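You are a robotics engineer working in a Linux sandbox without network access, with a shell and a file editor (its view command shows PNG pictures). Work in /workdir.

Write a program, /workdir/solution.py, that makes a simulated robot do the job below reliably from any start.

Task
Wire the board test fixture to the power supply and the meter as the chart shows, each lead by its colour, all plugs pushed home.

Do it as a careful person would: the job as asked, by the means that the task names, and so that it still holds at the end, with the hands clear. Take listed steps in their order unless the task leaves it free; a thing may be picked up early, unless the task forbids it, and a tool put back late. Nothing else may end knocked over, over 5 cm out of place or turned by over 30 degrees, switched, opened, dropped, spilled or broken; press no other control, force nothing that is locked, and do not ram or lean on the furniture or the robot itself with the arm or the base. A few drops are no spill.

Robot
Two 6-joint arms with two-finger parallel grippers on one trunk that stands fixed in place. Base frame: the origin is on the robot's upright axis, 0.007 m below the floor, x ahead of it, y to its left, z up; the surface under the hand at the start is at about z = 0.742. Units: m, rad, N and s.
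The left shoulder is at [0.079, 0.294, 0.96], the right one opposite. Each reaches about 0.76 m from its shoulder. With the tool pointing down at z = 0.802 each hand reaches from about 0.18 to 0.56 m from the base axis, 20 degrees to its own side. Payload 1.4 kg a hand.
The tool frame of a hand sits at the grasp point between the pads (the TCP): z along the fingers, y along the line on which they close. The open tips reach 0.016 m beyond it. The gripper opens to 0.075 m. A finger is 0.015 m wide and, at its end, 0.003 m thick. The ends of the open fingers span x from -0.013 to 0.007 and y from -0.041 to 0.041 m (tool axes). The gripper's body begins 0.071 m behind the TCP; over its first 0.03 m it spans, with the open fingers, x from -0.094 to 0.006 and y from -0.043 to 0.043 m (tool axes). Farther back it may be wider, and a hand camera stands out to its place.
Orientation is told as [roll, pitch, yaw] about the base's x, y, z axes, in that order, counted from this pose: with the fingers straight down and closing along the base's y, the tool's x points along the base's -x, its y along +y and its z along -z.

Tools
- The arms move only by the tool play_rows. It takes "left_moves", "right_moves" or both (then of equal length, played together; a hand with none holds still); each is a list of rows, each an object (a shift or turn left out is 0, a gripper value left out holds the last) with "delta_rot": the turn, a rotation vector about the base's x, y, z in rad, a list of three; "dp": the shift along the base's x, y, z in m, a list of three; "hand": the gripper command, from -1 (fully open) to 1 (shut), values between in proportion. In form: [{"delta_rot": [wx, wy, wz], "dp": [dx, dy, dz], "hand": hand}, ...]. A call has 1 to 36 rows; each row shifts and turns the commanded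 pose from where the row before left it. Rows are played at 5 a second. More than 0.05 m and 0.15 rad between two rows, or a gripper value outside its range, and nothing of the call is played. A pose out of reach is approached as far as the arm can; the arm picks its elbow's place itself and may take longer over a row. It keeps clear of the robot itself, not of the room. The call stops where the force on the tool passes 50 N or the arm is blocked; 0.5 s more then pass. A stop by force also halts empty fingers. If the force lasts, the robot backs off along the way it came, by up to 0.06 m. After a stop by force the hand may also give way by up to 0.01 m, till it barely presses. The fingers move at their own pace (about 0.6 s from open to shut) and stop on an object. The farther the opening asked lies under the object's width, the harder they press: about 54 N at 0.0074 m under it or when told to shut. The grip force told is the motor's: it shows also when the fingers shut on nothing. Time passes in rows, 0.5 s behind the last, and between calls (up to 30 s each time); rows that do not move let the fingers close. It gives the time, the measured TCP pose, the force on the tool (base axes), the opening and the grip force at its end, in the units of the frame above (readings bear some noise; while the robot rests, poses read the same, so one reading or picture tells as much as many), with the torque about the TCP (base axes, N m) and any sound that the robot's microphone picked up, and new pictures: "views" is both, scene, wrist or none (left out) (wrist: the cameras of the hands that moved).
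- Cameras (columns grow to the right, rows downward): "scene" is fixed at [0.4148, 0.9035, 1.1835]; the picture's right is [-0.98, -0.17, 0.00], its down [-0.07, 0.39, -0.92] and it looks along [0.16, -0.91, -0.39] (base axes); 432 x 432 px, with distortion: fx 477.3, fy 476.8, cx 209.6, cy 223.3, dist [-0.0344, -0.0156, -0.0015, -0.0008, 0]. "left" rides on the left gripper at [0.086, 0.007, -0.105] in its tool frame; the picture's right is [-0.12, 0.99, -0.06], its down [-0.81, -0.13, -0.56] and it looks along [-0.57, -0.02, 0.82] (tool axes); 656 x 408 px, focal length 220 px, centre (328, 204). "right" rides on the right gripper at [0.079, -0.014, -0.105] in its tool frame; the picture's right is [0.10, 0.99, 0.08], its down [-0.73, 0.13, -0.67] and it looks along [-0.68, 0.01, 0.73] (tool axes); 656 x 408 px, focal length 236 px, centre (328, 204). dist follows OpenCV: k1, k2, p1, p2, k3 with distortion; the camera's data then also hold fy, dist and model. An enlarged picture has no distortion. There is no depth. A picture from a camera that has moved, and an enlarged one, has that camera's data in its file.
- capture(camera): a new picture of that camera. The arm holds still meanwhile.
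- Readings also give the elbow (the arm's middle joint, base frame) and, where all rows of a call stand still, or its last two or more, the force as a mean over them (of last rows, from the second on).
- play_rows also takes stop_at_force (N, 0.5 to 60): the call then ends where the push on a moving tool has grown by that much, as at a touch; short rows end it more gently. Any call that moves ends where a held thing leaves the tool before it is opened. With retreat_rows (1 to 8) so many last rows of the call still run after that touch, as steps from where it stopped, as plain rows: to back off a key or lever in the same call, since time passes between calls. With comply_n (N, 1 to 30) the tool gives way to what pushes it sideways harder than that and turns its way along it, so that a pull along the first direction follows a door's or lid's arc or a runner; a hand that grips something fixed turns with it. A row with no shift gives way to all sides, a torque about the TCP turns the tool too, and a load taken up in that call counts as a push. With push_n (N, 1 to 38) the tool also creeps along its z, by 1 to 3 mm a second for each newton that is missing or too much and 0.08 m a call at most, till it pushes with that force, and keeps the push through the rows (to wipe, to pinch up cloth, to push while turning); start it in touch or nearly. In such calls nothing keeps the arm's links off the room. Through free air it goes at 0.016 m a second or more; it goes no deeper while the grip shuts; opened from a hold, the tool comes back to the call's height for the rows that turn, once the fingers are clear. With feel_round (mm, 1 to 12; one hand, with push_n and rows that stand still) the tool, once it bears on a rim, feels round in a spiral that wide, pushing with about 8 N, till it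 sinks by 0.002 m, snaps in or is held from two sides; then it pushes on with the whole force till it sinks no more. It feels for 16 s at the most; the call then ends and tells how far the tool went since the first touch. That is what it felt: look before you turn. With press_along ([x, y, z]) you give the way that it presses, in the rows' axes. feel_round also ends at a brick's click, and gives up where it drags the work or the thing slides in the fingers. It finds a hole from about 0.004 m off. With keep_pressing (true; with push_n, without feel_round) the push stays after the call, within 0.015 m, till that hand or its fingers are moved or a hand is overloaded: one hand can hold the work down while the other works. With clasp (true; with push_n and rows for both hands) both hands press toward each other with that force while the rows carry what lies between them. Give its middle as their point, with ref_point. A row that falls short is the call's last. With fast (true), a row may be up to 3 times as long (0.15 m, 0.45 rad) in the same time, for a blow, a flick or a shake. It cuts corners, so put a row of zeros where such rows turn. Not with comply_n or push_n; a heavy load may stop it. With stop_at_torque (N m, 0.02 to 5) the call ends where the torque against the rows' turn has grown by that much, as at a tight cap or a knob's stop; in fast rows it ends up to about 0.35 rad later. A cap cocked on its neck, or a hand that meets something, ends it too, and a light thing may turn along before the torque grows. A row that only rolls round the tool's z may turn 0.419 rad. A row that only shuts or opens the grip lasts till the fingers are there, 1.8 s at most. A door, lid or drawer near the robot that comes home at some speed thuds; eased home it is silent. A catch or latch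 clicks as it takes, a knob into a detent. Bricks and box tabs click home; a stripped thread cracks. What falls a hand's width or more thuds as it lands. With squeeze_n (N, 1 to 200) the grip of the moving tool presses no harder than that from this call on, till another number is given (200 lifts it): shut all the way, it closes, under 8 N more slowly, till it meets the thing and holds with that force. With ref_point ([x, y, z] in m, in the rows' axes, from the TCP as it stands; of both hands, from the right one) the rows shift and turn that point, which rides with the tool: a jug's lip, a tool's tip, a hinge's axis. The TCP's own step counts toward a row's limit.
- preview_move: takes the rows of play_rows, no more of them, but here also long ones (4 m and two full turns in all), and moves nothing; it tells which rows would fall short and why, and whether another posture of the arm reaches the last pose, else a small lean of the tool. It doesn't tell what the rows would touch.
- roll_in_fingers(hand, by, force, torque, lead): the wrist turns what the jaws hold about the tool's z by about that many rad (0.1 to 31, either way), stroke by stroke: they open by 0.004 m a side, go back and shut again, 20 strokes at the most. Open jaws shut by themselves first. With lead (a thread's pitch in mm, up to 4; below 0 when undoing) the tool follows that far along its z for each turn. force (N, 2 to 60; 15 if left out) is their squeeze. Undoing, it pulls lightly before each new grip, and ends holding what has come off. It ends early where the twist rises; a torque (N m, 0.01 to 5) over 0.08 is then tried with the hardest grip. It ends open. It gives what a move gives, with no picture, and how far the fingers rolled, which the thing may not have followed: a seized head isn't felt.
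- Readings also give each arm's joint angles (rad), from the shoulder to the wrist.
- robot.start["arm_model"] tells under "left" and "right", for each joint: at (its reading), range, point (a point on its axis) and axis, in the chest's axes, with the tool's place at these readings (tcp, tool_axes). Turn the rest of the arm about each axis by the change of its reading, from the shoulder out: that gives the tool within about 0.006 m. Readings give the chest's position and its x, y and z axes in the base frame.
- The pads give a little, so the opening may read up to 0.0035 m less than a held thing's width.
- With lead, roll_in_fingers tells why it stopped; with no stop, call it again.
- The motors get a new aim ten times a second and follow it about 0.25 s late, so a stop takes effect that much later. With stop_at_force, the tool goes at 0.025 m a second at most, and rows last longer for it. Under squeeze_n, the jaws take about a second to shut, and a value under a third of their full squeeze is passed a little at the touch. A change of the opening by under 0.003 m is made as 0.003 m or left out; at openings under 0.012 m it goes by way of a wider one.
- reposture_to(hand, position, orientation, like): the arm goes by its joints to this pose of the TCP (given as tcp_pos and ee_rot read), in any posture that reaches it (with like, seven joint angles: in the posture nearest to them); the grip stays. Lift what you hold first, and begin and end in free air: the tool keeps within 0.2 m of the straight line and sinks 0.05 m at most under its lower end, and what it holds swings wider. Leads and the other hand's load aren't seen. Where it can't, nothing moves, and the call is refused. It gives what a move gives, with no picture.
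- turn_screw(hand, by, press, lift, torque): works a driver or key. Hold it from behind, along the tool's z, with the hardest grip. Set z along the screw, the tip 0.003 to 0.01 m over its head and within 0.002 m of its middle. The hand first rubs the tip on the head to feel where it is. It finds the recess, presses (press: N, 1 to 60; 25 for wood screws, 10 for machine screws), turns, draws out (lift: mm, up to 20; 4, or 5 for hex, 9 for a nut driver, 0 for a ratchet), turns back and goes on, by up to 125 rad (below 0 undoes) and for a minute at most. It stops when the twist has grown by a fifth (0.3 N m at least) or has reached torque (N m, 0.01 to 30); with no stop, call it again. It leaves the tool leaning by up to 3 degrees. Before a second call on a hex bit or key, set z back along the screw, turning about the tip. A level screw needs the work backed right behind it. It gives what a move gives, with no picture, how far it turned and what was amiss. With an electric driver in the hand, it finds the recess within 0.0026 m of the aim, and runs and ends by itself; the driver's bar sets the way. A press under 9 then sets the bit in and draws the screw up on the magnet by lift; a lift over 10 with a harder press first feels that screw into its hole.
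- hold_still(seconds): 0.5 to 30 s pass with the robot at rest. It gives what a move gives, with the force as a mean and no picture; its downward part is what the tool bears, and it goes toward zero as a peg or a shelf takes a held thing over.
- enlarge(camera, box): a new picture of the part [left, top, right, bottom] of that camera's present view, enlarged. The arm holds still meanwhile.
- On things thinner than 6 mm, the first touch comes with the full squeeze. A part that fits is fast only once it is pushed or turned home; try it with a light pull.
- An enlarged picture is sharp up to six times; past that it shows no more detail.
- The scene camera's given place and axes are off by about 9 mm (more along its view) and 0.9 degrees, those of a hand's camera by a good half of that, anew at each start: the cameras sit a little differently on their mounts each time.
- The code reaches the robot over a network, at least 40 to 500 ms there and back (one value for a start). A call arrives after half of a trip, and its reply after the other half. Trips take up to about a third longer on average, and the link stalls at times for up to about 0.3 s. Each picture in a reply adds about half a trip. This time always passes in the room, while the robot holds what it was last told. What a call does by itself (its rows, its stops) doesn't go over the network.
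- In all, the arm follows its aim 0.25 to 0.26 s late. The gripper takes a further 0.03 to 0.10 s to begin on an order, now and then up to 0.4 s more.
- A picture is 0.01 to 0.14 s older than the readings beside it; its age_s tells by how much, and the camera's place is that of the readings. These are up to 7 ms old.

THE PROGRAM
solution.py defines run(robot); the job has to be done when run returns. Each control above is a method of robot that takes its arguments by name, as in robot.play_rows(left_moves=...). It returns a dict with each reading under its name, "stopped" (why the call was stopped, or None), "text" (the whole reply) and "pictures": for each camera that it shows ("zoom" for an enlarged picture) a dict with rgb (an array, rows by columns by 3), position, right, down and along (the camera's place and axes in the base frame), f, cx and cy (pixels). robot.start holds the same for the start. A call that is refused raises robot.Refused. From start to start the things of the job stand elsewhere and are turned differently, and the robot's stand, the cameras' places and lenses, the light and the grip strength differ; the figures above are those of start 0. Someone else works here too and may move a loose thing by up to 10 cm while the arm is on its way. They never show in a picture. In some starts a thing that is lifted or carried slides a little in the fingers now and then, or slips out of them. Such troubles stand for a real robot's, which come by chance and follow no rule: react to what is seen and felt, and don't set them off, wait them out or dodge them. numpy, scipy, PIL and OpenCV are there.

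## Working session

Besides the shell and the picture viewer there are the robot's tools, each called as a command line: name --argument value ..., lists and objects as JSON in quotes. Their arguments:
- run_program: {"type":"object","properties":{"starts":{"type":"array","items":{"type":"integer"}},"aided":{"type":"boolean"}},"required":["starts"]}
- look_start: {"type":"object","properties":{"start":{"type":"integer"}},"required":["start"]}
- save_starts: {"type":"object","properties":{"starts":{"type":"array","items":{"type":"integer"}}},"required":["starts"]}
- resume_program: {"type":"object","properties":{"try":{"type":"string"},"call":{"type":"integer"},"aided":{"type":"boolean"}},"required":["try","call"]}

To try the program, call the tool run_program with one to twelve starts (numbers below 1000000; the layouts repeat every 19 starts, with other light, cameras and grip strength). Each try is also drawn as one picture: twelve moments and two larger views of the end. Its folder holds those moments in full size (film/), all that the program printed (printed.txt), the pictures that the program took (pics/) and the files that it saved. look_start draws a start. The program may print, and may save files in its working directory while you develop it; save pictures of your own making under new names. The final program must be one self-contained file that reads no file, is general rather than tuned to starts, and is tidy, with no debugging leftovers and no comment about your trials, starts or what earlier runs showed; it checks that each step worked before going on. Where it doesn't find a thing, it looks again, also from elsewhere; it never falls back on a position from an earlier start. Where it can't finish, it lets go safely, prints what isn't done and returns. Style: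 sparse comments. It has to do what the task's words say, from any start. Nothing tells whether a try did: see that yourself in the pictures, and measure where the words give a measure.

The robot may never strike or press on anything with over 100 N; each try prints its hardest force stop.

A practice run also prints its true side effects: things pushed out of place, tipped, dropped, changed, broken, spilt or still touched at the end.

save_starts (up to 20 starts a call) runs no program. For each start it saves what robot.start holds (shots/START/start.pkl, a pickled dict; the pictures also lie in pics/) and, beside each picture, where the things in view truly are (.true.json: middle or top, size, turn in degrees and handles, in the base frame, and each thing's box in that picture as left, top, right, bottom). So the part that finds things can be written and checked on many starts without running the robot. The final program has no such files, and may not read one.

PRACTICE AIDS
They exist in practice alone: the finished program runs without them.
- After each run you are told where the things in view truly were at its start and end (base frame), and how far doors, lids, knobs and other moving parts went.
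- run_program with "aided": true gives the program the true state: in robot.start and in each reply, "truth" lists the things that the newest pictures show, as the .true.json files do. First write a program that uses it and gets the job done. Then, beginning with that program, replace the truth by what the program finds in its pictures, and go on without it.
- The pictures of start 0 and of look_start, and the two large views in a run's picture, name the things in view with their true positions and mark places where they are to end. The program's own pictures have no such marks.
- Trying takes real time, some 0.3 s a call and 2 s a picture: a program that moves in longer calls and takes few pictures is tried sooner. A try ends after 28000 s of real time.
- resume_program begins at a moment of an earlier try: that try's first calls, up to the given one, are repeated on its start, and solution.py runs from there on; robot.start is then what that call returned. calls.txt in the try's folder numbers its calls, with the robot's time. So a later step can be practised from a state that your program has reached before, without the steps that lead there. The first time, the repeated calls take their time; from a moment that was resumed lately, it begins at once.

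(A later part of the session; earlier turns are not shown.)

```bash
cd /workdir; cat src/60_rig.py src/40_arm.py
```

```text
# ---------------------------------------------------------------- the robot

ROOM = 18 * MM


class Trouble(Exception):
    """A step did not work."""


class Snag(Trouble):
    """A lead has caught on something."""


class Rig:
    """Moves and pictures, with the commanded poses kept track of."""

    def __init__(self, robot):
        self.robot = robot
        self.arms = [Arm(side, robot.start) for side in ("left", "right")]
        self.space = Space(0.85)
        self.bench = Bench(self.arms, self.space)
        self.reply = robot.start
        self.random = np.random.default_rng(0)

    def other(self, arm):
        return self.arms[arm is self.arms[0]]

    def obstacles(self, arm):
        return np.vstack([self.other(arm).balls(), self.bench.loops()])

    def call(self, control, **arguments):
        try:
            return getattr(self.robot, control)(**arguments)
        except self.robot.Refused as refusal:
            raise Trouble(f"{control} was refused: {refusal}") from None

    def play(self, arm, path, grip=None):
        """Run an arm through a list of postures."""
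        self.heard, aims = "", [arm.aim]
        for T in arm.chain(np.array(path))[1]:
            last, step = aims[-1], gap(aims[-1], T)
            count = int(max(length(step[:3]) / 0.049, length(step[3:]) / 0.149)) + 1
            aims += [nudged(last, step * (i + 1) / count) for i in range(count)]
        steps = np.round([gap(a, b) for a, b in zip(aims, aims[1:])], 7)
        for first in range(0, len(steps), 36):
            rows = [{"dp": step[:3].tolist(), "delta_rot": step[3:].tolist()} for step in steps[first:first + 36]]
            if grip is not None:
                rows[0]["hand"] = float(np.clip(1 - 2 * grip / 0.075, -1, 1))
            self.reply = self.call("play_rows", **{arm.side + "_moves": rows})
            for each in self.arms:
                each.update(self.reply)
            self.heard += " ".join(re.findall(r"^heard.*", self.reply["text"], re.MULTILINE))
            short = re.search(r"\(row (\d+):.*short by ([\d.]+) m", self.reply["text"])
            if self.reply["stopped"]:
                arm.aim = arm.read
                raise Trouble(f"the {arm.side} arm was stopped")
            if short:
                i = first + int(short[1]) - 1
                arm.aim = nudged(aims[i], steps[i] * max(0, 1 - (float(short[2]) + MM) / (length(steps[i, :3]) + MM)))
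                raise Trouble(f"the {arm.side} arm fell short")
            arm.aim = aims[first + len(rows)]

    def steps(self, arm, postures, pace=1.0):
        """Rows through the postures from the commanded one, eased in and out."""
        knots = np.array([arm.joints(arm.aim)] + list(postures))
        if not np.isfinite(knots).all():
            raise Trouble(f"out of the {arm.side} arm's reach")
        fine = np.vstack([np.linspace(a, b, 12, endpoint=False) for a, b in zip(knots, knots[1:])] + [knots[-1:]])
        T = arm.chain(fine)[1]
        shift = length(np.diff(T[:, :3, 3], axis=0))
        twist = np.linalg.norm(np.diff(T[:, :3, :3], axis=0), axis=(1, 2)) / np.sqrt(2)
        swing = abs(np.diff(fine, axis=0)).max(axis=1)
        way = np.r_[0, np.cumsum(np.max([shift / 0.042, twist / 0.135, swing / 0.2], axis=0) / pace + 1e-9)]
        count = int(np.ceil(way[-1])) + (way[-1] > 0.5)
        speeds = np.ones(count)
        speeds[[0, -1]] = 0.5
        marks = np.cumsum(speeds) / speeds.sum() * way[-1]
        return list(np.array([np.interp(marks, way, joint) for joint in fine.T]).T)

    def grip(self, arm, opening):
        self.play(arm, [arm.joints(arm.aim)] * 3, opening)

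    def room(self, arm, q, opening=None, load=None, others=None):
        """How far postures keep an arm and its load from the surroundings, from itself and from other balls."""
        balls = arm.balls(q, opening)
        room = np.minimum(apart(balls[..., :1, :], balls[..., -11:-2, :]) + 9 * MM, arm.leeway(q) + 12 * MM)
        if load is not None:
            balls = np.concatenate([balls, carried(arm.true_tool(q), load)], axis=-2)
        room = np.minimum(room, self.space.clearance(balls))
        return room if others is None else np.minimum(room, apart(balls, others))

    def fits(self, arm, q, opening):
        """Whether a posture leaves the fingertips just free and the rest of the arm some room."""
        balls = arm.balls(q, opening, fine=True)
        balls[:, 3] += np.clip(0.15 * (length(balls[:, :3] - arm.true_tool(q)[:3, 3]) - 0.03), -1.5 * MM, 7 * MM)
        return self.space.clearance(balls) > 0 and apart(balls[:1], balls[-11:-2]) > -12 * MM and arm.leeway(q) > 5 * MM

    def route(self, arm, goal, careful=True):
        """Postures that lead clear of everything to the goal, or None. A careful route also spares the leads."""
        start, other = arm.joints(arm.aim), self.other(arm)
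        others = np.vstack([other.balls(), carried(other.tool, other.load)])
        ends = np.array([start, goal])

        def margins(q):
            hand = carried(arm.true_tool(q), np.vstack([arm.hand(arm.opening), arm.load]))
            return np.c_[self.room(arm, q, None, arm.load, others), ROOM + careful * apart(hand, self.bench.loops())]

        tight = margins(ends)

        def clear(q):
            need = np.minimum((tight + 0.08 * length(q[:, None] - ends)[..., None]).min(axis=1), ROOM) - 2 * MM
            good = (arm.ease(q) > min(0.04, arm.ease(ends).min() - 0.001)) & (margins(q) > need).all(axis=1)
            if arm.plug and (careful or arm.plug.mate.home):
                slack = arm.plug.slack(arm.true_tool(np.vstack([ends, q])) @ arm.hold)
                good &= slack[2:] > min(0, slack[:2].min()) - 0.01
            return good

        def free(a, b):
            return clear(np.linspace(a, b, int(4 + 22 * abs(a - b).max()))).all()

        def cost(*knots):
            tcp = arm.chain(np.vstack([np.linspace(a, b, 6) for a, b in zip(knots, knots[1:])]))[1][:, :3, 3]
            return length(np.diff(tcp, axis=0)).sum() + 0.1 * length(np.diff(knots, axis=0)).sum()

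        if free(start, goal):
            return [goal]
        outward, inward = [start], [goal]
        for spread in (0.12, 0.2, 0.3, 0.45, 0.6, 0.3, 0.45, 0.6):
            shares = np.clip(self.random.uniform(-0.2, 1.2, (50, 1)), 0, 1)
            vias = start + shares * (goal - start) + self.random.normal(0, spread, (50, 6))
            for via in sorted(vias[clear(vias)], key=lambda via: cost(start, via, goal)):
                first, second = free(start, via), free(via, goal)
                if first and second:
                    return [via, goal]
                outward += [via] * int(first)
                inward += [via] * int(second)
            pairs = itertools.product(outward[-20:], inward[-20:])
            for a, b in sorted(pairs, key=lambda pair: cost(start, *pair, goal))[:200:5]:
                if free(a, b):
                    return [a, b, goal]
        return None

    def travel(self, arm, goal, grip=None, way=None):
        for tries_left in (2, 1, 0):
            way = way or (np.isfinite(goal).all() and (self.route(arm, goal) or self.route(arm, goal, careful=False)))
            if not way:
                raise Trouble(f"no clear way for the {arm.side} arm")
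            try:
                return self.tow(arm, way) if arm.plug else self.play(arm, self.steps(arm, way), grip)
            except Trouble as trouble:
                if self.reply["stopped"] or not tries_left or isinstance(trouble, Snag):
                    raise
                way = None

    def hindered(self, arm):
        """Whether something holds a hand back, more than the joints' friction does."""
        if length((arm.aim - arm.read)[:3, 2]) > 0.032:
            self.play(arm, arm.trembling([arm.joints(arm.aim)] * 5, np.array([1.3, 1.2, 1, 0.8, 0])))
            say("hindered", gap(arm.aim, arm.read))
        return length((arm.aim - arm.read)[:3, 2]) > 0.032

    def tow(self, arm, way):
        """Carry a lead a little at a time, and go back if it drags at something."""
        rows = np.array([arm.joints(arm.aim)] + self.steps(arm, way, 0.7))
        gone = np.r_[0, np.cumsum(length(np.diff(arm.chain(rows)[1][:, :3, 3], axis=0)))]
        for leg in np.split(np.arange(1, len(rows)), np.flatnonzero(np.diff(gone[1:] // 0.045)) + 1):
            self.play(arm, rows[leg])
            if self.hindered(arm) and gone[leg[-1]] > 0.045:
                self.play(arm, rows[(gone > gone[leg[-1]] - 0.075) & (gone <= gone[leg[-1]])][::-1])
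                raise Snag("the lead has caught on something")

    def line(self, arm, T, pace):
        """Rows that take the tool straight to a pose."""
        start = arm.true_tool(arm.joints(arm.aim))
        path = arm.solve(np.array([nudged(start, gap(start, T) * share) for share in (0.25, 0.5, 0.75, 1)]))
        if arm.ease(path).min() < 0.02:
            raise Trouble(f"out of the {arm.side} arm's reach")
        return self.steps(arm, path, pace)

    def glide(self, arm, T, shake=1.3, pace=0.15, grip=None):
        """Go straight to a pose, trembling so that the joints' friction does not hold the arm off its way."""
        rows = self.line(arm, T, pace)
        sizes = np.r_[np.ones(len(rows)), np.linspace(shake, 0.8, int(3.5 * shake)), 0]
        rows += rows[-1:] * (len(sizes) - len(rows))
        self.play(arm, arm.trembling(rows, sizes), grip)
        if shake >= 2:
            arm.aim = nudged(arm.aim, 0.7 * gap(arm.aim, arm.read))

    def settle(self, arm, T, point, tolerance, rounds):
        """Glide to a pose until a point of the tool is there. Returns the offset that makes up for a lead's pull."""
        offset = np.zeros(3)
        for i in range(rounds):
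            self.glide(arm, shifted(T, offset))
            miss = apply(T, point) - apply(arm.tool, point)
            if length(miss * [1, 1, 0.4]) < (1 + 0.18 * i) * tolerance or i == rounds - 1:
                return offset
            offset = np.clip(offset + 0.6 * miss, -8 * MM, 8 * MM)

    def withdraw(self, arm, distance=0.05):
        """Draw a hand up and back, as far as there is room."""
        tool = arm.tool
        ways = np.array([UP, unit(UP - tool[:3, 2]), -tool[:3, 2]])
        poses = shifted(tool, np.vstack([ways * distance * share for share in (1, 0.6, 0.3)]))
        q = arm.solve(poses)
        others = self.other(arm).balls()
        need = min(self.room(arm, arm.q, others=others), 8 * MM)
        good = (arm.ease(q) > 0.03) & (self.room(arm, np.nan_to_num(q), others=others) > need)
        if good.any():
            self.glide(arm, poses[np.argmax(good)], 0, 0.25)

    def make_way(self, arm, balls, margin=0.04):
        """Take an arm out of the way of these balls, unless it is already."""
        if apart(arm.balls(), balls) > margin:
            return
        swing, reach, rise, tilt = np.array(list(itertools.product(
            np.arange(-1.0, 1.01, 0.25), (0.19, 0.24), (-0.01, 0.05, 0.12), (0.0, 0.6)))).T
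        q = arm.joints(pose(attitude(swing, tilt), arm.shoulder + rz(swing)[..., 0] * (reach + 0.12 * tilt)[:, None]
                            + np.outer(rise + 0.1 * tilt, UP)))
        q = q[arm.ease(q) > 0.1]
        q = q[self.room(arm, q, others=self.obstacles(arm)) > ROOM]
        if len(q):
            gain = np.minimum(apart(arm.balls(q), balls), margin + 0.04) - 0.01 * length(q - arm.q)
            self.travel(arm, q[np.argmax(gain)])

    def face(self, arm, points, distance, liking, share=1.0):
        """Go where the camera sees that share of the points; liking rates directions to the eye and postures."""
        points = np.reshape(points, (-1, 3))
        target, count, draw = points.mean(axis=0), 12000, self.random.uniform
        R = attitude(heading(target - arm.shoulder) + draw(-2.3, 2.3, count), draw(-0.6, 1.4, count), draw(-0.9, 0.9, count))
        pixels = np.c_[draw((0.3, 0.2), (0.7, 0.45), (count, 2)) * arm.lens.size, np.ones(count)]
        mount, opening = arm.true_mount(), arm.opening if arm.plug else IDLE
        offsets = apply(mount, unit(pixels @ np.linalg.inv(arm.lens.K).T) * draw(*distance, (count, 1)))
        q = arm.joints(pose(R, target - (R @ offsets[..., None])[..., 0]))
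        q = q[arm.ease(q) > 0.1]
        cameras = arm.true_tool(q) @ mount
        x = apply(inverse(cameras), points) @ arm.lens.K.T
        uv = x[..., :2] / np.maximum(x[..., 2:], 1e-4)
        framed = ((uv > 6) & (uv < arm.lens.size - 6)).all(axis=2)
        columns, rows = np.moveaxis(np.int32(uv * framed[..., None]), -1, 0)
        arm.lens.T, arm.lens.balls = mount, arm.hand(opening, fine=True)
        framed = (framed * arm.lens.unhidden()[rows, columns]).mean(axis=1) >= share
        q, eyes = q[framed], cameras[framed, :3, 3]
        stretch = np.maximum(arm.chain(q)[0][:, 2, 0] - 0.5, 0)
        order = np.argsort(0.03 * length(q - arm.q) + 20 * stretch - liking(unit(eyes - target), q))[:600]
        others, tries = self.obstacles(arm), 4
        for batch in np.array_split(order, len(order) // 40 + 1):
            for i in batch[self.room(arm, q[batch], others=others) > ROOM + 5 * MM] if len(batch) else ():
                balls = np.vstack([arm.links(q[i]), self.other(arm).balls(fine=True)])
                if (screened(eyes[i], points, balls) | self.space.hides(eyes[i], points)).mean() <= 1 - share:
                    way = self.route(arm, q[i])
                    if way:
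                        self.travel(arm, q[i], None if arm.plug else IDLE, way)
                        return True
                    tries -= 1
                    if not tries:
                        return False
        return False

    def look(self, arm, at=None, zoom=1.0):
        """A picture from an arm's camera, enlarged about a point if one is given."""
        if at is None:
            picture = self.call("capture", camera=arm.side)["pictures"][arm.side]
        else:
            half = arm.lens.size / np.clip(zoom, 1.1, 6) / 2
            middle = np.clip(arm.lens.project(at, arm.true_camera(arm.q)), half, arm.lens.size - half)
            box = [int(round(edge)) for edge in np.r_[middle - half, middle + half]]
            picture = self.call("enlarge", camera=arm.side, box=box)["pictures"]["zoom"]
        view = View(picture)
        view.arm = arm
        view.q = arm.joints(view.read @ inverse(arm.mount))
        view.T = arm.true_camera(view.q)
        view.balls = np.vstack([arm.balls(view.q, fine=True), self.other(arm).balls(fine=True)])
        return view
# ---------------------------------------------------------------- arms

UPPER_ARM, FOREARM, WRIST, ELBOW_BEND = 0.264, 0.25227, 0.074, 0.2403
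WRIST_TO_TCP = np.array([0.044, 0.0, 0.1663])
STIFFNESS = np.array([80, 80, 80, 10, 10, 10])
# What may be wrong with the readings: joint zeros, sag under gravity, camera mount, shoulder mount.
ERROR_MEAN = np.r_[0, 0, 5, 25, 0, 0, 0.8, 0, 12, 14, [0] * 6, 10, 0, 0, 0, -15, 0] * 1e-3
ERROR_SPREAD = np.r_[15, 15, 15, 35, 35, 35, 1, 2, 4, 4, 4, 4, 4, 6, 6, 6, 12, 12, 10, 15, 15, 8] * 1e-3


class Arm:
    """One arm's kinematics: as its motors tell it, and as calibrated by its camera."""

    def __init__(self, side, start):
        self.side = side
        self.sign = 1 if side == "right" else -1
        model = start["arm_model"][side]
        self.limits = np.delete(model["range"], 2, axis=0)
        self.limits[0, 1] = 1.17  # farther in, the upper arm meets the trunk
        self.shoulder = np.r_[model["point"][0][:2], round(start["chest position"][2], 3)]
        self.errors = ERROR_MEAN.copy()
        self.update(start)
        self.aim, self.rest = self.read, self.q
        self.plug = self.hold = self.end = self.tips = None
        self.lens = View(start["pictures"][side])
        self.mount = inverse(self.read) @ self.lens.read

    def update(self, reply):
        R = Rotation.from_euler("xyz", reply[self.side + "_ee_rot"]).as_matrix() @ DOWN
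        self.read = pose(R, reply[self.side + "_tcp_pos"])
        self.q = self.joints(self.read)
        self.opening = reply[self.side + "_gripper_width"]
        self.force = np.array(reply.get(self.side + "_mean force", reply[self.side + "_wrist_force"]))

    def chain(self, q):
        """Shoulder, elbow, wrist joint and wrist centre, and the tool's pose, for any array of postures."""
        q = np.moveaxis(np.asarray(q, float), -1, 0)
        pitches = np.stack([q[1], q[1] + q[2] - ELBOW_BEND, q[1] + q[2] + q[3]], axis=-1)
        out = turns(2, self.sign * q[0])
        links = np.sin(pitches)[..., None] * out[..., None, :, 0] + np.cos(pitches)[..., None] * UP
        links = np.concatenate([0.02 * out[..., None, :, 0], links * [[UPPER_ARM], [FOREARM], [WRIST]]], axis=-2)
        points = self.shoulder + np.cumsum(links, axis=-2)
        T = np.zeros(q.shape[1:] + (4, 4))
        T[..., :3, :3] = (out @ turns(1, pitches[..., 2]) @ turns(0, self.sign * (q[4] - np.pi / 2))
                          @ turns(2, self.sign * q[5]))
        T[..., :3, 3] = points[..., 3, :] + T[..., :3, :3] @ WRIST_TO_TCP
        T[..., 3, 3] = 1
        return points, T

    def joints(self, T):
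        """The posture for any array of poses as read; NaN where out of reach."""
        w = T[..., :3, 3] - T[..., :3, :3] @ WRIST_TO_TCP - self.shoulder
        swing = np.arctan2(w[..., 1], w[..., 0])
        M = turns(2, -swing) @ T[..., :3, :3]
        pitch = np.arctan2(M[..., 0, 2], M[..., 2, 2]) % (2 * np.pi)
        r = np.hypot(w[..., 0], w[..., 1]) - 0.02 - WRIST * np.sin(pitch)
        z = w[..., 2] - WRIST * np.cos(pitch)
        k = (r * r + z * z - UPPER_ARM ** 2 - FOREARM ** 2) / (2 * UPPER_ARM * FOREARM)
        bend = np.arccos(np.where(abs(k) < 1, k, np.nan))
        lift = np.arctan2(r, z) - np.arctan2(FOREARM * np.sin(bend), UPPER_ARM + FOREARM * k)
        return np.stack([self.sign * swing, lift, bend + ELBOW_BEND, pitch - lift - bend - ELBOW_BEND,
                         np.pi / 2 - self.sign * np.arcsin(np.clip(M[..., 1, 2], -1, 1)),
                         self.sign * np.arctan2(M[..., 1, 0], M[..., 1, 1])], axis=-1)

    def ease(self, q):
        """How far postures are from a joint's limit or a stretched elbow, in rad."""
        room = np.minimum(q - self.limits[:, 0], self.limits[:, 1] - q).min(axis=-1)
        return np.nan_to_num(np.minimum(room, q[..., 2] - ELBOW_BEND - 0.3), nan=-1)

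    @staticmethod
    def loads(q):
        """The torques of the arm's weight on its second to fifth joint."""
        pitch, side = q[..., 1] + q[..., 2] + q[..., 3], q[..., 4] - np.pi / 2
        wrist = (0.94 + 0.62 * np.cos(side)) * np.sin(pitch)
        elbow = wrist + 5.4 * np.sin(q[..., 1] + q[..., 2] - ELBOW_BEND)
        return np.stack([elbow + 8.8 * np.sin(q[..., 1]), elbow, wrist, 0.62 * np.sin(side) * np.cos(pitch)], axis=-1)

    def trembling(self, path, sizes=1.0):
        """A path that swings to and fro by so many times the span within which the joints stick."""
        shoulder, elbow = abs(self.loads(path[-1])[:2])
        span = np.array([5.5, 5 + max(shoulder, 7), -5 - 1.3 * max(elbow, 4), 8, -5.5, 8]) * 1e-3
        return path + np.outer(sizes * (-1) ** np.arange(len(path), 0, -1), span)

    def true_tool(self, q, errors=None):
        e = self.errors if errors is None else errors
        sag = e[6:10] * self.loads(np.asarray(q))
        q = q + e[:6]
        q[..., 1:5] += sag
        middle = np.array([0.3, 0.0, 0.8])
        return nudged(pose(p=middle), e[16:22]) @ pose(p=-middle) @ self.chain(q)[1]

    def true_mount(self, errors=None):
        return nudged(self.mount, (self.errors if errors is None else errors)[10:16])

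    def true_camera(self, q, errors=None):
        return self.true_tool(q, errors) @ self.true_mount(errors)

    def find_tips(self, views):
        """Note the pixel between the fingertips, which stay dark in all of the camera's pictures."""
        mount, size, reach = self.true_mount(), np.array([56, 24]), 12
        expected = self.lens.project(TIPS, mount)
        corner, model = np.int32(expected) - [28, 8], np.ones(8 * size[::-1], np.float32)
        finger = np.array([(x, y + IDLE / 2, z) for z, back, thick in FINGER[-2:] for x in (back, TIPS[0]) for y in (0, thick)])
        for side in (-1, 1):
            outline = (self.lens.project(finger * [1, side, 1], mount) - corner + 0.5) * 8
            cv2.fillConvexPoly(model, cv2.convexHull(np.int32(outline)), 0)
        image = np.float32(np.log(np.percentile([view.grey for view in views], 75, axis=0) + 40))
        (x0, y0), (x1, y1) = corner - reach, corner + size + reach
        score, at = summit(cv2.matchTemplate(image[y0:y1, x0:x1], cv2.resize(model, size, interpolation=cv2.INTER_AREA),
                                             cv2.TM_CCOEFF_NORMED))
        self.tips = expected + at - reach if score > 0.8 else None

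    def solve(self, T):
        """The postures that truly put the tool at these poses."""
        read = T
        for _ in range(4):
            read = read @ np.linalg.inv(self.true_tool(np.nan_to_num(self.joints(read)))) @ T
        q = self.joints(read)
        miss = abs(self.true_tool(np.nan_to_num(q)) - T).max(axis=(-1, -2))
        return np.where(miss[..., None] < 0.002, q, np.nan)

    @property
    def tool(self):
        return self.true_tool(self.q)

    @property
    def load(self):
        return carried(self.hold, self.plug.balls) if self.plug else np.zeros((0, 4))

    def hand(self, opening, fine=False):
        """Balls that fill the hand, in the tool's frame: camera, stalk, palm and fingers."""
        camera = apply(self.mount, [0, 0, -0.02])
        finger = FINGER_BALLS[fine] + [0, opening / 2, 0, 0]
        stalk = strung(camera, np.array([-0.044, 0, camera[2]]), (0.2, 0.35, 0.5, 0.65), 6 * MM)
        return np.vstack([np.r_[camera, 19 * MM], stalk, PALM, finger, finger * [1, -1, 1, 1]])

    def links(self, q):
        """Balls that fill the upper arm, the forearm and the wrist."""
        shoulder, elbow, wrist, centre = np.moveaxis(self.chain(q)[0], -2, 0)
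        motor = centre + np.cross(rz(self.sign * q[..., 0])[..., 1], unit(wrist - centre))
        return np.concatenate([strung(shoulder, elbow, (0.45, 0.63, 0.81, 1.0), 0.045),
                               strung(elbow, wrist, (0.2, 0.4, 0.6, 0.8, 1.0), 0.042),
                               strung(centre, motor, (0.045, 0.07), 0.037)], axis=-2)

    def leeway(self, q):
        """How far the robot's controller, which goes by the motors, takes the hand to be from the body."""
        hand = self.hand(0.025)
        balls = carried(self.chain(q)[1], np.vstack([hand, strung(hand[0, :3], PALM[13, :3], (0.3, 0.6), 9 * MM)]))
        return (BODY.distance(balls[..., :3]) - np.maximum(balls[..., 3] * 0.75 + 15 * MM, balls[..., 3] + 8 * MM)).min(axis=-1)

    def winding(self, q, point):
        """How far the joints' aims must lead a posture for a point of the tool to press down with one newton."""
        heights = apply(self.chain(q + np.eye(7, 6) * 1e-4)[1], point)[:, 2]
        return (heights[6] - heights[:6]) / 1e-4 / STIFFNESS

    def balls(self, q=None, opening=None, fine=False):
        q = self.q if q is None else q
        hand = self.hand(self.opening if opening is None else opening, fine)
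        return np.concatenate([carried(self.true_tool(q), hand), self.links(q)], axis=-2)
```

```bash
cd /workdir; cat src/75_find.py; cat src/10_geom.py
```

```text
# ---------------------------------------------------------------- finding plugs

DOT = 1.5 * MM
HEADINGS = np.arange(0, 360, 10) * DEG
# Shapes seen from above, as strips in mm: weight, middle and half length along the shape, least and most distance aside.
PLUG_SHAPE = ((1, 0, 13, -1, 5), (0.25, -20, 6, -1, 1.5), (-0.5, 0, 13, 9, 13), (-0.4, -20, 4, 4.5, 8.5),
              (-0.15, 18, 3, -1, 6), (-0.3, 27, 3, -1, 6))
CORD_SHAPE = ((1, 0, 22, -1, 1.2), (-4, 0, 22, 5, 20))


def spreads(shift, twist):
    """A pose's uncertainty from mm and degrees."""
    return np.r_[np.ones(3) * shift * MM, np.ones(3) * twist * DEG]


def close_up(rig, arm, T):
    middle = apply(T, [0, 0, -0.01])
    return rig.look(arm, middle, length(middle - arm.true_camera(arm.q)[:3, 3]) / 0.045)


def colour_maps(bench, view, centre, reach, height=4 * MM):
    """A level patch round a point: its points, where the view shows them against the table, and each lead's colour there."""
    steps = np.arange(-reach, reach, DOT)
    points = np.dstack(np.meshgrid(centre[0] + steps, centre[1] + steps, bench.z + height))
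    behind = view.eye + (points - view.eye) * (view.eye[2] - bench.z - 4 * MM) / (view.eye[2] - bench.z - height)
    plane, size = pose(np.eye(3) * DOT, points[0, 0]), (len(steps),) * 2
    rgb, valid = view.flatten(blur(view.rgb, 0.6), plane, size)
    hidden, body = (cv2.resize(np.float32(space.hides(view.eye, behind[1::3, 1::3])), size) > 0.3 for space in (bench.space, BODY))
    robot = body | (view.flatten(view.unhidden(), plane, size)[0] == 0)
    valid &= (blur(np.float32(robot), 5 * MM / DOT) < 0.05) & (bench.inside(behind) > -0.025)
    bare = valid & ~hidden & (bench.inside(behind) > 0) & (bench.ground(behind) == bench.z)
    usual = np.median(rgb[bare] if bare.sum() > 100 else rgb.reshape(-1, 3), axis=0)
    table = cv2.medianBlur(np.uint8(np.where(bare[..., None], rgb, usual)), 2 * int(0.03 / DOT) + 1)
    r, g, b = np.moveaxis(np.log((np.float32(rgb) + 8) / (np.float32(table) + 8)), -1, 0)

    def ramp(x, low, high):
        return np.clip((x - low) / (high - low), 0, 1) * valid

    return points, bare, {
        "red": ramp(r - g, 0.2, 0.5),
        "yellow": ramp(g - b, 0.15, 0.45) * ramp(g - r, -0.35, -0.2),
        "white": ramp(b - r, 0.08, 0.25) * ramp(b, 0.15, 0.5) * (rgb[..., 2] < 1.4 * rgb[..., 0]),
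        "black": ramp(b - r, 0.08, 0.28) * ramp(-r, 0.25, 0.6),
    }


def matches(image, shape):
    """How well a shape fits at each point of a map, and at which heading."""
    x, y = np.meshgrid(*[np.arange(-21, 22) * DOT / MM] * 2)
    scores = []
    for angle in HEADINGS:
        u, v = x * np.cos(angle) + y * np.sin(angle), abs(y * np.cos(angle) - x * np.sin(angle))
        strips = [(weight, (abs(u - middle) < half) & (v > low) & (v < high)) for weight, middle, half, low, high in shape]
        scores.append(cv2.filter2D(image, -1, sum(weight * strip / strip.sum() for weight, strip in strips)))
    return np.max(scores, axis=0), HEADINGS[np.argmax(scores, axis=0)]


def likely_plugs(bench, view, centre, colour):
    """Scores and poses of what looks like a plug of that colour in the view."""
    points, bare, maps = colour_maps(bench, view, centre, 0.3)
    best, angles = matches(maps[colour], PLUG_SHAPE)
    best = best * (unit(view.eye - points)[..., 2] > 0.4) - 0.25 * ~bare
    found = []
    while best.max() > 0.5 and len(found) < 8:
        column, row = cv2.minMaxLoc(best)[3]
        ray = points[row, column] + np.outer(np.arange(0, 0.15, MM), unit(view.eye - points[row, column]))
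        place = ray[np.flatnonzero(ray[:, 2] < bench.ground(ray) + 5 * MM)[-1]]
        found.append((best.max(), lying(place, angles[row, column])))
        cv2.circle(best, (column, row), 6, 0, -1)
    return found


def lying(middle, yaw):
    """The pose of a plug that lies flat."""
    return pose(rz(yaw) @ ry(np.pi / 2) @ rz(np.pi), middle) @ pose(p=-MIDDLE)


def turned(T, R):
    """A plug's pose, turned about the middle of its body."""
    return T @ pose(R, MIDDLE) @ pose(p=-MIDDLE)


def credit(plug, views, T, shown):
    """How well the views show what is in sight of a plug."""
    return shown @ [0.65, 0.2, 0.15]


def conviction(plug, views, T, shown):
    """How surely the views show a whole plug."""
    axis = apply(T, np.outer(np.linspace(-0.035, 0.01, 10), UP))
    exposed = min(1, 0.2 + max(view.sees(axis).mean() for view in views))
    return (np.prod((shown + 0.1) ** [0.6, 0.2, 0.2]) - 0.1) * exposed * max(plug.purity(view, T) for view in views)


def best_fit(views, guesses, spread, plays=None, rate=credit):
    """The plug, pose and rating that come out best from guesses of plug, pose and handicap."""
    fits = []
    for plug, guess, handicap in guesses:
        T, shown = plug.fit(views, guess, spread, plays)
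        fits.append((plug, T, rate(plug, views, T, shown) - handicap, guess, shown))
    best = max(fits, key=lambda fit: fit[2])
    note("best", best[0], views, best[3], best[1], best[4])
    return best[:3]


def loose_ends(plug):
    """The kinds of plug that may lie about on this one's lead."""
    return [plug] if plug.kind == plug.mate.kind or plug.mate.standing else [plug, plug.mate]


def candidates(bench, view, centre, plug):
    """Ratings and poses of what may be a plug of this one's lead."""
    rated = []
    for score, guess in likely_plugs(bench, view, centre, plug.colour):
        fits = [(end, [view], *end.fit([view], turned(guess, rx(flip)), spreads(3, 6)))
                for end in loose_ends(plug) for flip in (0, np.pi)]
        rated.append((score * max(conviction(*fit) for fit in fits) + 2 * max(score - 1, 0), guess))
    return rated


def recognise(rig, arm, plug, guess, least):
    """Look closely and from two sides at what may be a plug. Returns which end it is, its pose and the views, or None."""
    def rate(end, views, T, shown):
        return conviction(end, views, T, shown) - 25 * max(rig.bench.z - 3 * MM - apply(T, end.parts[0])[:, 2].min(), 0)

    def liking(directions, q):
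        return 0.4 * directions[:, 2] - abs(directions @ first - 0.75) - (directions @ last > 0.8) * (len(views) > 1)

    rolls = np.array([0, 45] if plug.kind == "banana" else [0, 45, 90, -45]) * DEG
    spread, plays = spreads(np.array([2, 3, 3]), np.array([8, 6, 12])), [1.5 * MM] * 2
    views = [close_up(rig, arm, guess)]
    guesses = [(end, turned(guess, rx(flip) @ rz(roll)), 0.05 * bool(roll))
               for end in loose_ends(plug) for flip in (0, np.pi) for roll in rolls]
    end, T, score = best_fit(views, guesses, spread, None, conviction)
    if 0.2 < score < 0.6:
        guesses = [(end, turned(T, ry(pitch * DEG) @ rx(flip) @ rz(roll)), 0.03 * bool(pitch))
                   for pitch in range(-60, 61, 30) for flip in (0, np.pi) for roll in rolls]
        end, T, score = best_fit(views, guesses, 1.5 * spread, None, conviction)
    if score < least - 0.05:
        return None
    guess, first = T, unit(views[0].eye - T[:3, 3])
    points = apply(T, np.outer([-0.035, -0.02, -0.005, 0.01], UP)) + 4 * MM * UP
    for _ in range(2):
        last = unit(views[-1].eye - guess[:3, 3])
        if not rig.face(arm, points, (0.19, 0.28), liking, 0.75):
            break
        views[1:] = [close_up(rig, arm, guess)]
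        guesses = [(end, turned(guess, rz(roll)), 0.02 * bool(roll)) for end in loose_ends(plug) for roll in rolls]
        guesses += [(end, shifted(guess, first * rise), 0.03) for rise in (-0.01, 0.01, 0.02, 0.03)]
        end, T, score = best_fit(views, guesses, spread, plays, rate)
        if score < 0.6:
            across = unit(np.cross(first @ guess[:3, :3], UP))
            guesses = [(end, shifted(turned(guess, turn(across * tip * DEG)), first * rise), 0.03)
                       for tip in range(-80, 81, 20) for rise in (-0.008, 0.004, 0.016, 0.028, 0.04)]
            end, T, score = best_fit(views, guesses + [(end, T, 0)], 1.5 * spread, plays, rate)
            guesses = [(end, turned(T, rz(roll)), 0.02 * bool(roll)) for end in loose_ends(plug) for roll in rolls]
            end, T, score = best_fit(views, guesses, spread, plays, rate)
        if score > least:
            break
    rise = apply(T, end.parts[0])[:, 2].min() - rig.bench.ground(apply(T, MIDDLE))
    if abs(T[2, :2]).max() > np.cos(7 * DEG) and abs(rise) < 0.013:
        T = shifted(T, first * (np.clip(rise, -MM, MM) - rise) / first[2])
    middle, mate = apply(T, MIDDLE), carried(plug.mate.T, plug.mate.balls + [0, 0, 0, 4 * MM])
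    aloft, ground = middle[2] > rig.bench.z + 0.012, rig.bench.ground(middle)
    plugged = (ground > rig.bench.z and (abs(T[2, 2]) > 0.9 or middle[2] < ground)
               or plug.mate.standing and all(screened(view.eye, 2 * middle - view.eye, mate) for view in views))
    return (end, T, views) if score > (0.54 if aloft else least) and not plugged else None


def open_cells(rig):
    """Points all over the table and the instruments."""
    cells = apply(rig.bench.row(), [(x, y, 0) for x in np.arange(-0.6, 0.6, 0.03) for y in np.arange(-0.3, 0.27, 0.03)])
    cells[:, 2] = rig.bench.ground(cells) + 0.01
    return cells[(rig.bench.inside(cells) > 0) & (rig.space.distance(cells) > 3 * MM)]


def overlook(rig, cells, centre, slant=UP):
    """A picture from above of the cells round one of them."""
    patch = cells[length(cells - centre) < 0.11]
    for arm in sorted(rig.arms, key=lambda arm: length(arm.shoulder - centre)):
        rig.make_way(rig.other(arm), np.array([np.r_[centre + 0.15 * UP, 0.12]]))
        if rig.face(arm, patch, (0.27, 0.42), lambda directions, q: directions @ slant - 0.05 * abs(q[:, 5]), 0.85):
            break
    return rig.look(arm, patch.mean(axis=0), length(centre - arm.true_camera(arm.q)[:3, 3]) / 0.22)


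def glimpse(rig, plugs):
    """Note roughly where each lead's plugs lie."""
    cells = open_cells(rig)
    centres = [cells[np.argmin(length(cells - apply(rig.bench.row(), [x, 0, 0])))] for x in (-0.33, 0.33)]
    views = [(overlook(rig, cells, centre), centre) for centre in centres]
    views += [(view, min(centres, key=lambda centre: length(centre - view.eye))) for view, _ in rig.bench.sightings[:2]]
    for plug in plugs:
        found = [(score, T) for view, centre in views for score, T in candidates(rig.bench, view, centre, plug)
                 if rig.space.distance(apply(T, MIDDLE), floor=False) > 0.01]
        plug.T = plug.mate.T = max(found, key=lambda guess: guess[0], default=(0, rig.bench.row()))[1]


def find(rig, plug, weary):
    """Search the table for a plug, outward from where it was last. Notes its pose and returns close views of it.

    If weary of the plug found before, one like it at the lead's other end comes first.
    """
    bench, cells = rig.bench, open_cells(rig)
    if plug.mate.standing:
        cells = cells[length(cells - plug.mate.T[:3, 3]) < LEAD + 0.15]
    searched, start, refuted = np.zeros(len(cells)), apply(plug.T, MIDDLE), []
    odds, around = np.exp(-length(cells - start) / 0.08) + 0.02, length(cells[:, None] - cells) < 0.09
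    for attempt in range(12):
        i = np.argmax(around @ (odds * 0.12 ** searched))
        centre, again = cells[i], searched[i] >= 1
        view = overlook(rig, cells, centre, unit(UP + rig.random.normal(0, 0.4, 3) * again))
        arm = view.arm
        searched += 0.4 * around[i]
        searched += view.sees(cells) & ~rig.space.hides(view.eye, cells) & (length(cells - centre) < 0.28)
        for panel in bench.placed():
            if view.sees(apply(panel.frame(bench), np.pad(panel.patches.reshape(-1, 2), ((0, 0), (0, 1))))).mean() > 0.7:
                bench.follow(view, panel, np.mean(list(panel.sockets.values()), axis=0))
        guesses = candidates(bench, view, centre, plug) + [(0.41, plug.T)] * (weary and plug.seen and attempt == 0)
        guesses = [(score - (weary and not plug.mate.standing and length(apply(T, MIDDLE) - start) < 0.012), T)
                   for score, T in guesses if score > (0.2 if again else 0.4)]
        for _, T in sorted(guesses, key=lambda guess: -guess[0])[:4]:
            if sum(length(apply(T, MIDDLE) - place) < 7 * MM for place in refuted) <= again:
                refuted.append(apply(T, MIDDLE))
                if length(arm.q - view.q) > 0.05:
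                    rig.travel(arm, view.q)
                found = recognise(rig, arm, plug, T, 0.42 if again else 0.5)
                if found:
                    end, end.T, views = found
                    end.seen = True
                    if not end.mate.seen:
                        end.mate.T = end.T
                    if end is plug:
                        return views
    raise Trouble("could not find the plug")
# ---------------------------------------------------------------- geometry

def length(v):
    return np.linalg.norm(v, axis=-1)


def unit(v):
    return np.asarray(v, float) / (length(v)[..., None] + 1e-12)


def turn(v):
    return cv2.Rodrigues(np.array(v, float))[0]


def turns(axis, angles):
    """Rotation matrices about one base axis."""
    c, s = np.cos(angles), np.sin(angles)
    R = np.zeros(np.shape(angles) + (3, 3))
    i, j = (axis + 1) % 3, (axis + 2) % 3
    R[..., axis, axis], R[..., i, i], R[..., j, j], R[..., i, j], R[..., j, i] = 1, c, c, -s, s
    return R


def rx(angles):
    return turns(0, angles)


def ry(angles):
    return turns(1, angles)


def rz(angles):
    return turns(2, angles)


def attitude(yaw, tilt, lean=0.0):
    """The tool's axes, counted from straight down; a tilt above zero lowers the camera."""
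    return rz(yaw) @ ry(-tilt) @ rx(lean) @ DOWN


def wrap(a):
    return (a + np.pi) % (2 * np.pi) - np.pi


def heading(v):
    return np.arctan2(v[..., 1], v[..., 0])


def pose(R=np.eye(3), p=(0, 0, 0)):
    T = np.zeros(np.broadcast_shapes(np.shape(R)[:-2], np.shape(p)[:-1]) + (4, 4))
    T[..., :3, :3], T[..., :3, 3], T[..., 3, 3] = R, p, 1
    return T


def inverse(T):
    R = np.swapaxes(T[..., :3, :3], -1, -2)
    return pose(R, -(R @ T[..., :3, 3:])[..., 0])


def apply(T, points):
    points = np.asarray(points, float)
    origin = T[..., None, :3, 3] if points.ndim > 1 else T[..., :3, 3]
    return points @ np.swapaxes(T[..., :3, :3], -1, -2) + origin


def shifted(T, d):
    return pose(T[..., :3, :3], T[..., :3, 3] + d)


def nudged(T, d):
    """T shifted by d[:3] and turned by d[3:] about its own origin, in the outer axes."""
    return pose(turn(d[3:6]) @ T[:3, :3], T[:3, 3] + d[:3])


def gap(A, B):
    """The nudge that takes A to B."""
    return np.r_[B[:3, 3] - A[:3, 3], Rotation.from_matrix(B[:3, :3] @ A[:3, :3].T).as_rotvec()]
```

```bash
cd /workdir; cat src/80_plan.py
```

```text
# ---------------------------------------------------------------- choosing grips

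PAD = np.array([(x, z) for z in range(-10, 17) for x in np.linspace(z - 21, 6, 20)]) * MM
# How far behind the front face a grip's cover ends: two hands fit on the body with a gap between them.
COVER = {"front": 9.5 * MM, "rear": 13.5 * MM}
OTHER_END = {"front": "rear", "rear": "front"}
ROLLS = np.arange(4) * 90 * DEG
STANDOFF = 50 * MM
GAPE, CORD_GAPE = 18 * MM, 32 * MM


def hold_for(end, angle, roll, cover=None, depth=None):
    """A plug's pose in the tool's frame, its axis turned by the angle from the fingers' toward the camera."""
    along, across = np.array([np.sin(angle), np.cos(angle)]), np.array([np.cos(angle), -np.sin(angle)])
    w = PAD @ across
    middle = 10 * MM * across[1] if depth is None else w.min() + depth if angle > 0 else w.max() - depth
    band = PAD[abs(w - middle) < 7 * MM] @ along
    x, z = along * ((band.max() if end == "rear" else band.min()) + (cover or COVER[end])) + across * middle
    return pose(ry(angle) @ rz(roll), (x, 0, z))


def cover_of(arm):
    x, y, z = apply(inverse(arm.hold), np.insert(PAD, 1, arm.hold[1, 3], axis=1)).T
    band = z[np.hypot(x, y) < np.hypot(x, y).min() + 7 * MM]
    return -(band.max() if arm.end == "rear" else band.min())


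def contact(plug, hold):
    """The area of a pad that lies on the plug's body, in square mm."""
    x, y, z = np.moveaxis(apply(inverse(hold), np.insert(PAD, 1, 0, axis=1)), -1, 0)
    breadth = plug.size[:2].sum() - span(plug, hold)
    on = (np.hypot(x, y) < breadth / 2 - MM) & (z < -MM) & (z > MM - plug.size[2])
    return on @ (27 - PAD[:, 1] / MM) / 20


def span(plug, hold):
    """The plug's size between the pads."""
    return plug.size[int(abs(hold[1, 1]) > abs(hold[1, 0]))]


def fingertips(tools, opening):
    return apply(tools, [(x * MM, y * (opening + 5 * MM), 16 * MM) for x in (-5, 6) for y in (-0.5, 0.5)])


def backed(hold, end, distance):
    """Where the plug is in the tool's frame when the open hand has drawn back from it and from its cord."""
    way = UP + hold[:3, 2] * (1 if end == "rear" else -1)
    return shifted(hold, distance * unit([1, 0, 0.6] if end == "rear" and hold[2, 2] > 0.7 else way))


def raised(tool, height):
    return shifted(tool, height * unit(2 * UP - tool[:3, 2]))


def squared(hold):
    """The hold once the pads have centred the plug and rolled it flat against them."""
    roll = np.round(np.arctan2(hold[1, 0], hold[1, 1]) / ROLLS[1]) * ROLLS[1]
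    return pose(ry(np.arctan2(hold[0, 2], hold[2, 2])) @ rz(roll), hold[:3, 3] * [1, 0, 1])


def wound_up(arm, q, hold):
    """The postures that the arm is told to take as it pushes a plug in."""
    return q + np.outer([0, 8, 16, 24, 32], arm.winding(q, hold[:3, 3]))


def insertion(rig, arm, plug, hold):
    """The cost and the pose in its socket of the best way to push a plug in with this hold, or None."""
    home = plug.T if plug.standing else rig.bench.seat(plug)
    seats = home @ pose(rz(np.arange(0, 360, 360 if plug.standing else 10 if plug.kind == "banana" else 180) * DEG))
    tools = seats @ inverse(hold)
    low, high = arm.solve(np.array([tools, shifted(tools, 0.04 * UP)]))
    ease = np.minimum(arm.ease(low), arm.ease(high))
    eyes = apply(tools, arm.mount[:3, 3])
    costs = (0.08 / np.clip(ease, 0.01, 0.4) + 0.2 * unit(eyes - home[:3, 3]) @ rig.bench.seat(plug)[:3, 1]
             + 0.3 * abs(low[:, 4] - np.pi / 2) + 0.5 * rig.space.hides(home[:3, 3] + 2 * MM * UP, eyes))
    for i in sorted(np.flatnonzero(ease > 0.06), key=lambda i: costs[i]):
        wound = wound_up(arm, low[i], hold)
        strain = length((wound[-1] - low[i])[3:])
        if (strain < 0.5 and arm.ease(wound).min() > 0.03 and arm.leeway(wound).min() > 4 * MM
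                and rig.fits(arm, low[i], span(plug, hold) + 8 * MM) and rig.room(arm, high[i], 0.02) > 8 * MM):
            return costs[i] + strain + 9 * strain ** 2, seats[i]
    return None


def sweep(arm, plug, hold, end):
    """A hand's balls in the plug's frame as it opens and draws back, the wider the farther they are from the plug."""
    balls = np.array([carried(inverse(backed(hold, end, back * STANDOFF)), arm.hand(span(plug, hold) + wider * GAPE, True))
                      for back, wider in ((0, 0), (0, 1), (0.25, 1), (0.6, 1), (1, 1))])
    balls[..., 3] += 0.07 * np.maximum(length(balls[..., :3] + 0.01 * UP) - 0.02, 0)
    return balls


def compatible(a, b):
    return all(min(apart(a[0], j), apart(i, b[0])) > MM for i, j in zip(a, b))


def rear_grips(rig, arm, plug):
    """Cost, angle and roll of the grips with which an arm can push a plug in."""
    return [(way[0], angle, roll + half) for angle in np.array([6, 14, 22, 30, 38]) * DEG for roll in ROLLS[:2]
            for way in [insertion(rig, arm, plug, hold_for("rear", angle, roll))] if way for half in (0, np.pi)]


def front_grips(rig, arm, plug):
    """Cost, angle and roll of the grips from which an arm can pass a plug on to be pushed in."""
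    kinds = ((0.6, 100), (0.6, 135), (0.55, 180), (0.5, -160), (0.5, -135), (0.55, -105))
    return [(cost + plan[0], angle * DEG, roll + half) for cost, angle in kinds for roll in ROLLS[:2]
            for plan in [meeting(rig, arm, plug, hold_for("front", angle * DEG, roll), "rear")] if plan for half in (0, np.pi)]


def meeting(rig, giver, plug, given, end, cover=None, rounds=3):
    """How the other hand can take that end of a plug: the grip's cost, both postures and the hold, or None."""
    taker, random, loops = rig.other(giver), rig.random, rig.bench.loops()
    giving = sweep(giver, plug, given, OTHER_END[end])
    grips = [(cost, hold, backed(hold, end, STANDOFF)) for cost, angle, roll in plug.grips[taker, end]
             for hold in [hold_for(end, angle, roll, cover)] if compatible(giving, sweep(taker, plug, hold, end))]
    if not grips:
        return None
    grip_costs, holds, waits = map(np.array, zip(*grips))
    goal = rig.bench.seat(plug)[:2, 3]
    way = (plug.mate.T[:2, 3] - 0.15 * rig.bench.row()[:2, 1] if plug.mate.standing else plug.T[:2, 3]) - goal
    near = np.r_[goal + way * min(0.9, 0.24 / (length(way) + MM)), rig.bench.z + 0.11 + 0.07 * plug.mate.standing]

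    def rough_costs(poses, kinds):
        places, tools = poses[:, :3, 3], poses @ inverse(holds)[kinds]
        q = np.array([giver.joints(poses @ inverse(given)), taker.joints(tools)])
        ease, q = np.array([giver.ease(q[0]), taker.ease(q[1])]), np.nan_to_num(q)
        effort = 0.1 / np.clip(ease, 0.05, 0.6) - 10 * np.minimum(ease, 0) + 0.15 * np.maximum(Arm.loads(q)[..., 0] - 12, 0)
        from_above = unit(apply(tools, taker.mount[:3, 3]) - places)[:, 2]
        return (8 * length(places - near) + 0.15 * length(q[0] - giver.q) + 0.4 * np.maximum(-poses[:, 2, 2], 0)
                + 2.5 * grip_costs[kinds] - 0.4 * from_above + effort.sum(axis=0))

    def postures(poses, kinds):
        return (giver.solve(poses @ inverse(np.array([[given], [backed(given, OTHER_END[end], STANDOFF)]]))),
                taker.solve(poses @ inverse(np.array([holds[kinds], waits[kinds]]))))

    def lack_of_room(poses, kinds):
        (a, b), places = postures(poses, kinds), poses[:, :3, 3]
        spare = [plug.slack(poses), rig.bench.inside(places) - 0.07, rig.space.distance(places) - 0.05,
                 apart(carried(poses, plug.balls), loops) - 0.01]
        for arm, q, others in ((giver, a, taker.links(np.nan_to_num(b[0]))), (taker, b, giver.links(np.nan_to_num(a[0])))):
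            spare += [*0.1 * (arm.ease(q) - 0.14), *rig.room(arm, np.nan_to_num(q), 0.03, others=others) - ROOM,
                      *apart(arm.balls(np.nan_to_num(q)), loops)]
        return np.maximum(np.negative(spare), 0).sum(axis=0)

    count, draw = 3000 * rounds, random.uniform
    places = np.c_[near[:2] + random.normal(0, 0.11, (count, 2)), rig.bench.z + draw(0.07, 0.28, count)]
    R = attitude(heading(places - giver.shoulder) + draw(-2.4, 2.4, count), draw(-1.4, 1.7, count), draw(-1.4, 1.4, count))
    poses = pose(R @ given[:3, :3], places)
    poses = np.repeat(poses[(giver.ease(giver.joints(poses @ inverse(given))) > 0.1) & (plug.slack(poses) > 0)], 6, axis=0)
    kinds, best = random.integers(len(grips), size=len(poses)), []
    for i in range(rounds if len(poses) else 0):
        costs = rough_costs(poses, kinds)
        chosen = np.argsort(costs + random.normal(0, 0.5, len(costs)))[:80]
        lack = lack_of_room(poses[chosen], kinds[chosen])
        best += zip(costs[chosen] + 40 * lack + 0.5 * (lack > 0), lack, poses[chosen], kinds[chosen])
        best.sort(key=lambda option: option[0])
        poses, kinds = (np.repeat(column, 80, axis=0) for column in list(zip(*best[:12]))[2:])
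        twists = Rotation.from_rotvec(random.normal(0, 0.18, (len(poses), 3))).as_matrix()
        poses = pose(twists @ poses[:, :3, :3], poses[:, :3, 3] + random.normal(0, 0.02, (len(poses), 3)))
        kinds = np.where(random.random(len(kinds)) < 0.6, kinds, random.integers(len(grips), size=len(kinds)))
    for _, lack, T, kind in best:
        if not lack:
            a, b = postures(T[None], [kind])
            return grip_costs[kind] + 2 * length(T[:3, 3] - near), a[0, 0], b[1, 0], holds[kind]
    return None


def litter(bench, plug, views):
    """Points at which the views show something beside a lying plug, or another lead above it."""
    middle, taken, free = apply(plug.T, MIDDLE), False, False
    balls = carried(plug.T, plug.balls * [1, 1, 1, 1.35])
    for view in views:
        own = plug.fit([view], plug.T, spreads(2, 1))[0]
        view.T = shifted(view.T, middle - apply(own, MIDDLE))
        points, bare, maps = colour_maps(bench, view, middle, 0.036)
        bare &= ~screened(view.eye, points, balls)
        taken |= bare & (sum(maps.values()) > 0.5)
        free |= bare & (sum(maps.values()) < 0.3)
    found = [points[taken & ~free]]
    for height in np.arange(10, 60, 3) * MM if len(views) > 1 else ():
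        taken = True
        for view in views:
            points, bare, maps = colour_maps(bench, view, middle, 0.036, height)
            others = np.array([maps[colour] > 0.5 for colour in maps if colour != plug.colour])
            taken &= others & bare & ~screened(view.eye, 2 * points - view.eye, balls[-1:])
        found.append(points[taken.any(axis=0)])
    return np.vstack(found)


def hindrance(rig, arm, plug, tools):
    """The cost of grips whose camera is hidden from the plug, that crowd the leads in place, or that have been tried."""
    eyes, loops = apply(tools, arm.mount[:3, 3]), rig.bench.loops()
    costs = -12 * np.minimum(apart(carried(tools, arm.hand(0)[:21]), loops), 0)
    for point in apply(plug.T, ENDS):
        costs += 0.8 * rig.space.hides(point, eyes - 0.015 * UP) + 0.2 * screened(point, eyes, loops * [1, 1, 1, 0.5])
    for tool in plug.approaches:
        costs += 0.7 * np.exp(-(length(eyes - apply(tool, arm.mount[:3, 3])) / 0.07) ** 2)
    return costs


def ways_to_grip(rig, plug, things, skew):
    """Cost, arm, end, hold and opening of grips on a lying plug, with the hand turned off square by the skew."""
    ground = min(rig.bench.ground(apply(plug.T, MIDDLE)), apply(plug.T, plug.parts[0])[:, 2].min())
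    for end, roll, lean in itertools.product(COVER, ROLLS, np.arange(-24, 25, 12) * DEG):
        depth = plug.size[int(abs(np.sin(roll)) > 0.5)] / 2
        holds = np.array([hold_for(end, a, roll, None, depth if abs(np.sin(a)) > 0.7 else None)
                          for a in np.arange(-175, 180, 10) * DEG])
        pivot, width = pose(p=apply(plug.T, -(5 if end == "front" else 20) * MM * UP)), span(plug, holds[0])
        tools = pivot @ pose(rz(skew)) @ inverse(pivot) @ plug.T @ inverse(holds @ pose(rz(lean)))
        holds, tools = holds[tools[:, 2, 2] < -0.5], tools[tools[:, 2, 2] < -0.5]
        slight = np.array([max(1 - contact(plug, hold) / (12 * (depth / MM - 1)), 0) for hold in holds])
        for arm, (gape, narrow) in itertools.product(rig.arms, ((16 * MM, 0), (10 * MM, 0.2), (6 * MM, 0.5))) if len(holds) else ():
            opening = width + gape + 0.015 * abs(skew)
            lift = np.maximum(ground - fingertips(tools, opening)[..., 2].min(axis=1) - MM, 0)
            x, y, z = np.moveaxis(apply(inverse(tools), things), -1, 0)
            crowd = ((x < 8 * MM) & (x > z - 23 * MM) & (abs(y) < opening / 2 + 4 * MM)).sum(axis=1)
            ease = arm.ease(arm.joints(tools))
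            costs = (narrow + 0.3 * np.sqrt(crowd) + 1.5 * abs(lean) + 5 * abs(skew) + 200 * lift + 5 * slight ** 2
                     + 0.06 / np.clip(ease, 0.01, 0.4) + 1.5 * (1 + tools[:, 2, 2]) + hindrance(rig, arm, plug, tools))
            for i in np.flatnonzero((ease > 0.06) & (lift < 3 * MM) & (slight < 0.6)):
                yield costs[i], arm, end, inverse(shifted(tools[i], lift[i] * UP)) @ plug.T, opening


def choose_grip(rig, plug, views, whim):
    """The arm, end, hold and opening with which to pick a plug up; whim is how much chance has a say."""
    things, dead_end = litter(rig.bench, plug, views), 5.0
    options = [option for skew in (0, 10, -10, 22, -22) for option in ways_to_grip(rig, plug, things, skew * DEG)]
    onward = {(rig.other(arm), OTHER_END[end]): min(grips, default=[dead_end])[0] for (arm, end), grips in plug.grips.items()}
    hopes = [cost + onward[arm, end] + rig.random.normal(0, whim) for cost, arm, end, _, _ in options]
    best, least, tried = None, np.inf, set()
    for i in np.argsort(hopes):
        _, arm, end, hold, opening = options[i]
        if hopes[i] > least - 0.1 or len(tried) > 14:
            break
        key, tool = (arm, end, (squared(hold)[:3, :3].round(1) + 0).tobytes()), plug.T @ inverse(hold)
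        if key in tried or rig.space.clearance(carried(tool, arm.hand(opening)[:21])) < 0:
            continue
        q = arm.solve(np.array([raised(tool, height) for height in (4 * MM, 0.04)]))
        if arm.ease(q).min() > 0.06 and rig.fits(arm, q[0], opening) and rig.room(arm, q[1], opening) > 4 * MM:
            tried.add(key)
            plan = meeting(rig, arm, plug, squared(hold), OTHER_END[end])
            total = hopes[i] - onward[arm, end] + (plan[0] if plan else dead_end)
            if total < least:
                best, least = options[i][1:], total
    if best is None:
        raise Trouble("no hand can get at the plug")
    return best
```

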